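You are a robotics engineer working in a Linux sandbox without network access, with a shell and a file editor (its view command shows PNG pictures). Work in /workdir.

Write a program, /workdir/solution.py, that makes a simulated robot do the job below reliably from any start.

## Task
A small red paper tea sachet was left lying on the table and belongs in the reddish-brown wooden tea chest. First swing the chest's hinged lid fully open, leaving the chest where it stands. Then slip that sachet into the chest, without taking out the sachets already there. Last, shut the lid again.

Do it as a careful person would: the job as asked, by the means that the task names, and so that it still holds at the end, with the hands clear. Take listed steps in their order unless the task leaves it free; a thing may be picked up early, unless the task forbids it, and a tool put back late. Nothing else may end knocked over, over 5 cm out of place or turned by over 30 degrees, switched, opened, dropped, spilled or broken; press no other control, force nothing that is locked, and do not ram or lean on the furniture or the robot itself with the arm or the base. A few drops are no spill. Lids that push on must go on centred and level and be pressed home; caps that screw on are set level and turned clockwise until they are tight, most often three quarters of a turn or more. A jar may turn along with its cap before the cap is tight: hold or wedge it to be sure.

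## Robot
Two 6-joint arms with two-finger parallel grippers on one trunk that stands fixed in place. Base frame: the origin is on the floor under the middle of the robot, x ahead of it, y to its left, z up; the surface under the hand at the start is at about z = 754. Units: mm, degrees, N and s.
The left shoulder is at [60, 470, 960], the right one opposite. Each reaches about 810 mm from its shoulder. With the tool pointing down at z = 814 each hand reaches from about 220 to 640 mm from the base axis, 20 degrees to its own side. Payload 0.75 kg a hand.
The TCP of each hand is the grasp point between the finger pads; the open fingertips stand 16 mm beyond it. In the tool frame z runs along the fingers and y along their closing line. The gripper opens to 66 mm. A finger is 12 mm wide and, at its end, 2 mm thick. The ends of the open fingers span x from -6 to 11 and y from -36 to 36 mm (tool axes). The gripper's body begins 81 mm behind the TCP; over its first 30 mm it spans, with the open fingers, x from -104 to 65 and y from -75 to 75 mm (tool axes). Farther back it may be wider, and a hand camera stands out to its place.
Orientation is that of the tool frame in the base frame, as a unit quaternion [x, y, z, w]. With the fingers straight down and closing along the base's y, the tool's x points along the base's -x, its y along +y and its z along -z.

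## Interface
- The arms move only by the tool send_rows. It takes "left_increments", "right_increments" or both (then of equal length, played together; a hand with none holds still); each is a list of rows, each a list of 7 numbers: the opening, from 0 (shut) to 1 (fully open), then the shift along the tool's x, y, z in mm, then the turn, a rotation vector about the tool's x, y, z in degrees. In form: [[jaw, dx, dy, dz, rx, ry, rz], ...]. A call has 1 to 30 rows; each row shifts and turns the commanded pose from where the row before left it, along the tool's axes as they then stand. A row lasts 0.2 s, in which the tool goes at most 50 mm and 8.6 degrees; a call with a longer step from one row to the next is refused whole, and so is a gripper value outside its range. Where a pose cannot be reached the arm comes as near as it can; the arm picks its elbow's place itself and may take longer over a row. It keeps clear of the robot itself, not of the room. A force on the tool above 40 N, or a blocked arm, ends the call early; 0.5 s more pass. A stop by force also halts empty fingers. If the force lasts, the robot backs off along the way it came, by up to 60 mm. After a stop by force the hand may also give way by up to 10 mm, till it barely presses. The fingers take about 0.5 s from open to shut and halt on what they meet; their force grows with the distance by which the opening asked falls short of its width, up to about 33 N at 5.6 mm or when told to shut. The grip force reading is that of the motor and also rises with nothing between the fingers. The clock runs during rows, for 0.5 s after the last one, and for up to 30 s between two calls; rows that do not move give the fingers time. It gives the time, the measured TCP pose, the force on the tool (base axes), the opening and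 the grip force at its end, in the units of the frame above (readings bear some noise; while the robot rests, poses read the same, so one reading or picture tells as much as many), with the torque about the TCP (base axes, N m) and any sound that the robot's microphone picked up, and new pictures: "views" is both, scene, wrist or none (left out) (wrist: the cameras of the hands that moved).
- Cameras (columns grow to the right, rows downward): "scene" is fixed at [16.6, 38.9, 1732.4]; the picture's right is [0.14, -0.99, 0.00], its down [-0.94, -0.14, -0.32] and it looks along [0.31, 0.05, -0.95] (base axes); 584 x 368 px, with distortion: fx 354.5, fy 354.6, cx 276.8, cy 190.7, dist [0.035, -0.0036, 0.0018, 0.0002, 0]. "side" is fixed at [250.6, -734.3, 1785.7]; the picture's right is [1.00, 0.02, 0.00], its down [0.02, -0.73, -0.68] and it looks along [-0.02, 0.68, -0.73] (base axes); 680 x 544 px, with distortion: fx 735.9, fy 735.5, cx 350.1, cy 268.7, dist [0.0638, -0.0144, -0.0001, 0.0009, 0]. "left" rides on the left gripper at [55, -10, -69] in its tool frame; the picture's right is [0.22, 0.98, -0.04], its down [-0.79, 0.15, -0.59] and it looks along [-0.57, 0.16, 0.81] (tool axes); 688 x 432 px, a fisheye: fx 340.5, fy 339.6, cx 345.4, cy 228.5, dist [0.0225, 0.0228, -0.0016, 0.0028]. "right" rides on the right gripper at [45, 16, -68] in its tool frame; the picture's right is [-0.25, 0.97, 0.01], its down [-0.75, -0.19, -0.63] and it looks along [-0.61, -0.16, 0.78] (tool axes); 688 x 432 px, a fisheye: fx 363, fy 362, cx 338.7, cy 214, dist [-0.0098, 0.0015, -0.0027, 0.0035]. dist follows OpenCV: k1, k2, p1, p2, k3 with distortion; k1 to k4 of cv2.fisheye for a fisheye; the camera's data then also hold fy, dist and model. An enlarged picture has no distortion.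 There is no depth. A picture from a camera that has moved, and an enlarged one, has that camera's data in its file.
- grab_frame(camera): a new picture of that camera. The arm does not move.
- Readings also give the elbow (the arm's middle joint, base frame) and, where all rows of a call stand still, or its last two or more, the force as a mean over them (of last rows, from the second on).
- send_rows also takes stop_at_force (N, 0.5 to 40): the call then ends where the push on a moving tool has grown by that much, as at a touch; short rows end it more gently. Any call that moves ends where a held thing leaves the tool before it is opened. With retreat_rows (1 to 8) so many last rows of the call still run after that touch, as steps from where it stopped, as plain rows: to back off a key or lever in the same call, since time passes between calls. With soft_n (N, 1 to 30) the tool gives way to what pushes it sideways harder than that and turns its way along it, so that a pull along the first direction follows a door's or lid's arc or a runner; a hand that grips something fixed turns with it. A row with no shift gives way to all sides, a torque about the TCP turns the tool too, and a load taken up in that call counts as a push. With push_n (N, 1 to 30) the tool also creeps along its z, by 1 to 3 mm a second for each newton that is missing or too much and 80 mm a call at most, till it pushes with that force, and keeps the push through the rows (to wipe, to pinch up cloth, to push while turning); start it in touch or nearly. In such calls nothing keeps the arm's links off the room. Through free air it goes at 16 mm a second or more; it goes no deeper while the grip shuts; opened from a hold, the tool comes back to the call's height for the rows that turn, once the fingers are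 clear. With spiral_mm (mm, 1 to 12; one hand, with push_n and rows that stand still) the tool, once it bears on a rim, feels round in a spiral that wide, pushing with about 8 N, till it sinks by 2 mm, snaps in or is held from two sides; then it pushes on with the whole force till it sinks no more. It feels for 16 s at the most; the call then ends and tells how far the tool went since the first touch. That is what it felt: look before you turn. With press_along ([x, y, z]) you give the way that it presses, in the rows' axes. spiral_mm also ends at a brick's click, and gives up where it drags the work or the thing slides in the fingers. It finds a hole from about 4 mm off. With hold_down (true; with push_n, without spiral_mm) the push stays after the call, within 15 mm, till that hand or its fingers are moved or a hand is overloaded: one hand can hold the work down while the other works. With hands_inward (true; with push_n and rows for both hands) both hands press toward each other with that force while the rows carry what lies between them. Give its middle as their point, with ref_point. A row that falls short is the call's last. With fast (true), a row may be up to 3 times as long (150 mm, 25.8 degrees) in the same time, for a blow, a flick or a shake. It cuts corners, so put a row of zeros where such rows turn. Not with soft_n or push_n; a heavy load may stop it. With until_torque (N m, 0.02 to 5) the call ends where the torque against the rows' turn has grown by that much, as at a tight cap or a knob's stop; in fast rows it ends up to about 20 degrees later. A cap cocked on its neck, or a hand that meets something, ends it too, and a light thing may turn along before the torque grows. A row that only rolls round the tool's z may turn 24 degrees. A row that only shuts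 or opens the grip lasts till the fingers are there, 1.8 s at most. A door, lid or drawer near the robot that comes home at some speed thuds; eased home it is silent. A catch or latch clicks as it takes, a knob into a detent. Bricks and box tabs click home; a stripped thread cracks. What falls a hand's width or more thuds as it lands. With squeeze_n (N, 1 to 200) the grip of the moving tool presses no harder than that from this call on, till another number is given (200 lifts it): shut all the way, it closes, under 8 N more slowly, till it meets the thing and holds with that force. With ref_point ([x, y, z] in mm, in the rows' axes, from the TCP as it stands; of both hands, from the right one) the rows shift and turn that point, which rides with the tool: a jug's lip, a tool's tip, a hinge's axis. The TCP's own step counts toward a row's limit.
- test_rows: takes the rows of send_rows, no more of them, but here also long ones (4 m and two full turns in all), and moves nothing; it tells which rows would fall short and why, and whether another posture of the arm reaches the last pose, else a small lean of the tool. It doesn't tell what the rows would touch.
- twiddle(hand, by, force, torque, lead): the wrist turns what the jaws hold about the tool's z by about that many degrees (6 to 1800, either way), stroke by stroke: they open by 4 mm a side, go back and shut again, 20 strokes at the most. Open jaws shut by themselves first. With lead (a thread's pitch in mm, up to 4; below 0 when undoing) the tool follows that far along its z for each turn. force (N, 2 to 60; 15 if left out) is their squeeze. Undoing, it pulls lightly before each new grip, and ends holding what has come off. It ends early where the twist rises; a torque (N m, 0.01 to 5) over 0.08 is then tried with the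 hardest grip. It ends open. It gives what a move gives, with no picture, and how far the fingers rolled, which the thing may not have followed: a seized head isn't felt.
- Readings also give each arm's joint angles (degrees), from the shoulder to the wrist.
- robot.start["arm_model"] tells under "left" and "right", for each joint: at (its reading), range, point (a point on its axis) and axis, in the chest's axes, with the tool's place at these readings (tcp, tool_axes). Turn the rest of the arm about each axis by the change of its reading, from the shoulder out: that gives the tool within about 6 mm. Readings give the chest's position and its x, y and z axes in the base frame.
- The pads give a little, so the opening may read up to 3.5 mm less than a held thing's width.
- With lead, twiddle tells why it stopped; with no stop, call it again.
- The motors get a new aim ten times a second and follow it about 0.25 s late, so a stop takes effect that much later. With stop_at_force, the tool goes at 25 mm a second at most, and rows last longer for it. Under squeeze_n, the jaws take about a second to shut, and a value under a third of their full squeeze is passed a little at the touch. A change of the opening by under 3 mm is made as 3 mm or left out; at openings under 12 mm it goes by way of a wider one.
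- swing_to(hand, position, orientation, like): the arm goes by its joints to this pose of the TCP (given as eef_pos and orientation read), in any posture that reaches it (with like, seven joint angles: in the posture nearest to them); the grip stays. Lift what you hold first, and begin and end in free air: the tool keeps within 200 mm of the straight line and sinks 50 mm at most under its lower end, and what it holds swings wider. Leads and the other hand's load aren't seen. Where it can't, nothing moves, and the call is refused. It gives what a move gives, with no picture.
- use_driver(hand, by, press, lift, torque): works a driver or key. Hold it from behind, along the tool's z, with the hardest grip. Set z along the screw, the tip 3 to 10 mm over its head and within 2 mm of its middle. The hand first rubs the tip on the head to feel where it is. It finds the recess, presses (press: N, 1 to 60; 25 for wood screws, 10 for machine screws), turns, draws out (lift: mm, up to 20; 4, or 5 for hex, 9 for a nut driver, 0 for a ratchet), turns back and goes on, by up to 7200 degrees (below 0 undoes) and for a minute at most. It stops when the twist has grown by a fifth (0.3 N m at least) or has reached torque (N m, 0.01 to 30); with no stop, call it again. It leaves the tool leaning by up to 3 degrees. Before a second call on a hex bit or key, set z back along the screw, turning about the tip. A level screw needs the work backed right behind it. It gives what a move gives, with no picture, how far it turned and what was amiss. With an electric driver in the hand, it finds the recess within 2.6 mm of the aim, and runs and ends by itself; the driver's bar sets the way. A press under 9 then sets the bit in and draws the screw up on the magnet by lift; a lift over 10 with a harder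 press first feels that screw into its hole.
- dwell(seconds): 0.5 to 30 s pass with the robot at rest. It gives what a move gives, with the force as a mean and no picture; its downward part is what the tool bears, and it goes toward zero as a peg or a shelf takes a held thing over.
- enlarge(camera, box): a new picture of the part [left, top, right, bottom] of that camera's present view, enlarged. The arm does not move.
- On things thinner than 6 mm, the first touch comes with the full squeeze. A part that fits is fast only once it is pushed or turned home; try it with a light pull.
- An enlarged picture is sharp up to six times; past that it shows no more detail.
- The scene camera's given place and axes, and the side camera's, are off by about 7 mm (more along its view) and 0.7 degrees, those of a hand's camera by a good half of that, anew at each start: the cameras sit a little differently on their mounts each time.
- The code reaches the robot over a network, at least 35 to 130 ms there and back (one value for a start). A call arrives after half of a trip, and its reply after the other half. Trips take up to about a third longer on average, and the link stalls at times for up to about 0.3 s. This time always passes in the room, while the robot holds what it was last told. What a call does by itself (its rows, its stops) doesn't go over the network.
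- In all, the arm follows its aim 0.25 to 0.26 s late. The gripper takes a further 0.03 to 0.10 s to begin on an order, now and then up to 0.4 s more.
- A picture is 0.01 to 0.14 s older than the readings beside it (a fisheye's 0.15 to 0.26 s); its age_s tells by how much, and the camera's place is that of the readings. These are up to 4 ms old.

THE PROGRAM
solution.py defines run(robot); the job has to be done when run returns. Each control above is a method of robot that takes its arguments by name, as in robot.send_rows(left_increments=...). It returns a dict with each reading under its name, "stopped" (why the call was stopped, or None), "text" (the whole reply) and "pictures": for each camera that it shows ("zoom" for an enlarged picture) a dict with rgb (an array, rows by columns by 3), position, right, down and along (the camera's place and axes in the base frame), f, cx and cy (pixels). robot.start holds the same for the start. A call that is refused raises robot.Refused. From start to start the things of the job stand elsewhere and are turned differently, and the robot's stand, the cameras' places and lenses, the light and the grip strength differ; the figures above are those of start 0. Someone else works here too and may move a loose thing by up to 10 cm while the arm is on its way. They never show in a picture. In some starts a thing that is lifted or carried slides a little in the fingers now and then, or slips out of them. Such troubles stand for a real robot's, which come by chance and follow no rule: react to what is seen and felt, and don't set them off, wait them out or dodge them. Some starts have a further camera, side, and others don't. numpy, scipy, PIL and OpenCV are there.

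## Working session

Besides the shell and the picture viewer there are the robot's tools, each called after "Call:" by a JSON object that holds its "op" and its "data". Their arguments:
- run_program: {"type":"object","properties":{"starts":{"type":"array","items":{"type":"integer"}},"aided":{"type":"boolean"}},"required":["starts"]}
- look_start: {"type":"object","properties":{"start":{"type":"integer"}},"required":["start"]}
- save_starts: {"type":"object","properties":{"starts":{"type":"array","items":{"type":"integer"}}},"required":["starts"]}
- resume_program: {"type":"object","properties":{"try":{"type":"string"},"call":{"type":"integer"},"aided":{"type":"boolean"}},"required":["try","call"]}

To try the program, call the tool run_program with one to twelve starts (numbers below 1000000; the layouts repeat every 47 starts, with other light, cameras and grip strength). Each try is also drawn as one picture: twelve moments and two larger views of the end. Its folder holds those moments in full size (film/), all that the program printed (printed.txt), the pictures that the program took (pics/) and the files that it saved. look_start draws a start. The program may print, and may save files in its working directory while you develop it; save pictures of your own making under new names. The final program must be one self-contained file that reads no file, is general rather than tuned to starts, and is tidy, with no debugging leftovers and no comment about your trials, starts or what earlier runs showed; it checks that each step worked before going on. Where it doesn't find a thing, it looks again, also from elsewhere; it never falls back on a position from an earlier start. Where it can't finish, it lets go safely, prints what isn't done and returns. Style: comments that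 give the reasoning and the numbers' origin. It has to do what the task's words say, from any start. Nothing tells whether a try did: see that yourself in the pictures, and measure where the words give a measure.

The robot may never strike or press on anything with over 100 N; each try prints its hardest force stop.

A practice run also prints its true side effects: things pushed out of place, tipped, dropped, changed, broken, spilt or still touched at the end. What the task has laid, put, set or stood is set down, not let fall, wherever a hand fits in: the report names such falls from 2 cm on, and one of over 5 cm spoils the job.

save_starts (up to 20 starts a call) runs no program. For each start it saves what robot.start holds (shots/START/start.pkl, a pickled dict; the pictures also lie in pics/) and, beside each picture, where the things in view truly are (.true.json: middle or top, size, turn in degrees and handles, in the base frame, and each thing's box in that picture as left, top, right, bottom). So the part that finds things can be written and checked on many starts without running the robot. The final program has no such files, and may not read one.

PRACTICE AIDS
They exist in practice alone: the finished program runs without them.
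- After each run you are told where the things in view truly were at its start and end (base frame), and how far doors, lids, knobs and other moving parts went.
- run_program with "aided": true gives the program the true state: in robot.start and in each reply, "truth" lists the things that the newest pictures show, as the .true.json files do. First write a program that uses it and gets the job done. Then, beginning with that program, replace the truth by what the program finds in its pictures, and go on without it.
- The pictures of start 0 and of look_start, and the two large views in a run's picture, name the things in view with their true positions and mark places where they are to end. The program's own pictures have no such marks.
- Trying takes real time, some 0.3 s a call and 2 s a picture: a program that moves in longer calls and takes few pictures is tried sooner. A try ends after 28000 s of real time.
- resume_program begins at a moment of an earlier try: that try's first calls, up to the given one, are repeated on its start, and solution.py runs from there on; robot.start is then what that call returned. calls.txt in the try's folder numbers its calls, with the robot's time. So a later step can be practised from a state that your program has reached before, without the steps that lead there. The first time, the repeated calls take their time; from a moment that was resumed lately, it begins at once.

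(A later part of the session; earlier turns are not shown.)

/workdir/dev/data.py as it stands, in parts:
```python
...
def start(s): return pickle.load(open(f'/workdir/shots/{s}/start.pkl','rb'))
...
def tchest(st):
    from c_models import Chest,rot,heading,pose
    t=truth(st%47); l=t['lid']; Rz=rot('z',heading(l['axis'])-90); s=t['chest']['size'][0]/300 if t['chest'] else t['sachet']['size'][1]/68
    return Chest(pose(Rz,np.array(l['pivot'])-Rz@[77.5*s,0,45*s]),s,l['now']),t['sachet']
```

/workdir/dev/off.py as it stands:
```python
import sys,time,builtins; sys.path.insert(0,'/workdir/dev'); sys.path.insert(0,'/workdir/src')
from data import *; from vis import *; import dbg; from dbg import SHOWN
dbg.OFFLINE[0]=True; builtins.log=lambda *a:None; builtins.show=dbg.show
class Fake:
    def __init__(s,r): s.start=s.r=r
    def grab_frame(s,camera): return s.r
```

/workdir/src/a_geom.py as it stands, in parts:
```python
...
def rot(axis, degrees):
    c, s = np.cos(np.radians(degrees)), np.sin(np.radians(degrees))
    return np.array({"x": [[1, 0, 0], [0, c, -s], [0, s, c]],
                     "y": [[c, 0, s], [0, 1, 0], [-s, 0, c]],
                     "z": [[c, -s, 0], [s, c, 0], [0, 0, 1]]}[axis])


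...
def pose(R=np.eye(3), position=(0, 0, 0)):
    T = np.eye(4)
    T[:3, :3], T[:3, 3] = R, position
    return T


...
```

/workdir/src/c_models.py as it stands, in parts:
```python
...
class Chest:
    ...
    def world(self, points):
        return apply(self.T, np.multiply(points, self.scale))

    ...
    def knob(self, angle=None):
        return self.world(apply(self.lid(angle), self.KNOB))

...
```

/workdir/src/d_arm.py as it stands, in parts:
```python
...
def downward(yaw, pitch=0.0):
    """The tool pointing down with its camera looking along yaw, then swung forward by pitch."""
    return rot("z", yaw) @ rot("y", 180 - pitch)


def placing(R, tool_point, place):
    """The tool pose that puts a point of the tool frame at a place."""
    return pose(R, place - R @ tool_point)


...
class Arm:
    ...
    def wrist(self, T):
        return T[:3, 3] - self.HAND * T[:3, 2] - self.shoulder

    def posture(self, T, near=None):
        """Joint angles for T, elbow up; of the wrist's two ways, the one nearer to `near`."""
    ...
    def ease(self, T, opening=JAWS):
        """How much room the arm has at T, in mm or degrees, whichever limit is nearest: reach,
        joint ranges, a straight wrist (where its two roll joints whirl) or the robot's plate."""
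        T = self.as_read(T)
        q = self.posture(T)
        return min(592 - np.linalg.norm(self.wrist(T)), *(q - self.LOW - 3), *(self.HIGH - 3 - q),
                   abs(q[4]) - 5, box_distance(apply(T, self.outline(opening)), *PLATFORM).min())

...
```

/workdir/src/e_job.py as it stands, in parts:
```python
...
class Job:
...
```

```bash
cd /workdir && dev/lg 16 'RES|STOP'
```

```text
== start12
STOP sachet moved
RES -1 1 9 7 z 0.38 -0.12 65.8
RES 1 1 9 7 z 0.58 0.48 65.3
RES -1 -1 9 7 z 0.08 -0.32 65.9
RES 1 -1 9 7 z 0.78 0.08 65.9
RES -1 1 18 7 z 0.18 -0.12 65.8
RES 1 1 18 7 z 0.38 0.28 65.8
RES -1 -1 18 7 z 0.28 -0.42 65.9
RES 1 -1 18 7 z 0.58 -0.02 65.9
RES -1 0 14 14 z 0.18 -0.12 65.8
RES 1 0 14 14 z 0.58 0.28 65.6
RES -1 0 14 4 z 0.18 -0.22 65.9
RES 1 0 14 4 z -0.02 -0.22 65.8
== start40
RES -1 1 9 7 z 1.28 1.28 65.2
RES 1 1 9 7 z -1.02 -1.52 65.9
RES -1 -1 9 7 z 0.98 1.28 65.5
RES 1 -1 9 7 z 0.88 -2.22 65.9
RES -1 1 18 7 z 1.28 1.08 65.2
RES 1 1 18 7 z -1.72 -2.32 65.9
RES -1 -1 18 7 z 1.58 1.48 65.5
RES 1 -1 18 7 z 1.78 -2.42 65.9
RES -1 0 14 14 z 1.58 1.58 65.5
RES 1 0 14 14 z -0.22 -2.22 65.9
RES -1 0 14 4 z 1.78 1.38 65.5
RES 1 0 14 4 z -0.42 -2.52 65.9
== start5
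RES -1 1 9 7 z -0.62 -0.62 65.3
RES 1 1 9 7 z 0.28 0.38 66.0
RES -1 -1 9 7 z 1.18 -0.92 66.0
RES 1 -1 9 7 z 0.68 0.48 66.0
RES -1 1 18 7 z -0.92 -0.82 66.0
RES 1 1 18 7 z 0.18 0.28 65.8
RES -1 -1 18 7 z 0.38 -0.82 66.0
RES 1 -1 18 7 z 1.08 0.88 66.0
RES -1 0 14 14 z -0.52 -1.12 66.0
RES 1 0 14 14 z 0.68 0.58 66.0
RES -1 0 14 4 z -0.92 -1.02 66.0
RES 1 0 14 4 z 0.88 0.48 66.0
```

```bash
cd /workdir/dev && cat > t_reach2.py <<'E'
from off import *; import e_job; from e_job import *
for st in range(47):
    j=Job(Fake(start(st))); c,ts=tchest(st); L,R=j.arms
    for a in j.arms: a.camera=pose(position=(52,0,-69))
    def H(place,turn,pitch): return placing(downward(c.yaw+turn,pitch),(10.8,0,4.4),c.world((place,-144,35)))
    h=[max((round(R.ease(H(p,t,pi),0)),t,pi,R.posture(H(p,t,pi))[1:3].round().tolist()) for t in range(30,101,10) for pi in range(25,71,5)) for p in (-45,-60)]
    def K(roll,pitch): return placing(c.T[:3,:3]@rot('y',92)@rot('x',roll)@downward(0,pitch+92),(4,0,5),c.knob(92))
    k=[max((round(L.ease(K(r,p),45)),r,round(np.linalg.norm(L.wrist(K(r,p))))) for r in range(-60,61,15)) for p in (65,75,85)]
    if h[0][0]<9: print(st,'hold',h,c.T[:2,3].round(),round(c.yaw))
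    if k[0][2]>555: print(st,'knob',k)
E
python3 t_reach2.py; grep -E "STOP|move r" ../runs/014_start8/log.txt | sed 's/  */ /g'| cut -c1-400; grep -E "STOP|plan|move l" ../runs/014_start12/log.txt | tail -5| sed 's/  */ /g'| cut -c1-300
```

```text
8 hold [(-5, 60, 70, [72.0, 45.0]), (-3, 60, 70, [70.0, 49.0])] [482. 325.] -1
9 knob [(17, 60, 570), (15, 60, 554), (16, 60, 545)]
12 knob [(-5, 30, 597), (7, 15, 585), (11, 15, 575)]
13 knob [(15, 15, 575), (15, 45, 562), (15, 30, 542)]
16 hold [(6, 30, 60, [61.0, 61.0]), (9, 30, 55, [58.0, 65.0])] [458. 173.] 45
19 knob [(21, 15, 560), (21, 15, 545), (24, 30, 512)]
21 knob [(14, 45, 558), (17, 30, 565), (20, 45, 532)]
34 hold [(2, 60, 70, [65.0, 58.0]), (5, 60, 65, [62.0, 60.0])] [452. 316.] 8
36 hold [(6, 60, 65, [61.0, 63.0]), (8, 40, 60, [59.0, 63.0])] [455. 289.] 9
39 hold [(8, 30, 65, [59.0, 66.0]), (10, 30, 65, [57.0, 70.0])] [594. 172.] 6
42 knob [(19, 60, 559), (19, 60, 545), (23, 30, 506)]
43 knob [(21, 30, 561), (18, 30, 544), (22, 60, 527)]
46 knob [(19, 60, 566), (20, 60, 550), (23, 45, 517)]
 move r 25.8 [419. 136.1 884.7] err [-0.6 -2.1 -3. ] [ 0.3 0.4 -0.3] F [-2.9, -15.9, 7.7] op 45.1 q [ 61. 49. 68. -33. 4. 34.]
STOP None ['clock: 27.6', 'right hand out of reach, approached as far as the arm can: row 4 (row 4: joint 2 at its end (1 is at the shoulder); short by 7.0 mm and 0.0 degrees)', "right joints allow a turn about the tool's z of: [160.0, -190.0]"]
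STOP the arm fell short
 move l 44.0 [586.3 123.1 938.2] err [-0.4 1. -2.7] [-0.1 0.4 0.4] F [20.0, -13.0, -4.6] op 0.0 q [ 32. 39. 71. -23. 19. 27.]
 move l 46.1 [413.8 54.7 953.6] err [-0.1 -1.3 -0.4] [-0.1 0.1 0. ] F [-15.5, 18.0, -3.8] op 65.8 q [ 48. 38. 55. -12. 73. 43.]
 move l 52.0 [674.9 111. 956.8] err [-5.8 1.7 -6.7] [-0.1 0.5 -0.1] F [-19.9, 9.6, 0.2] op 0.0 q [29. 65. 19. -7. 44. 8.]
STOP stopped in row 2 (left hand): the force on the tool passed its limit at 40 N (the readings are from after the stop); the commanded pose is now the measured one ['clock: 53.1', "left joints allow a turn about the tool's z of: [180.0, -160.0]", 'stops so far: 1, the hardest at 40 N', 'stopped in 
STOP stopped in row 2 (left hand): the force on the tool passed its limit at 40 N (the readings are from after the stop); the commanded pose is now the measured one
```

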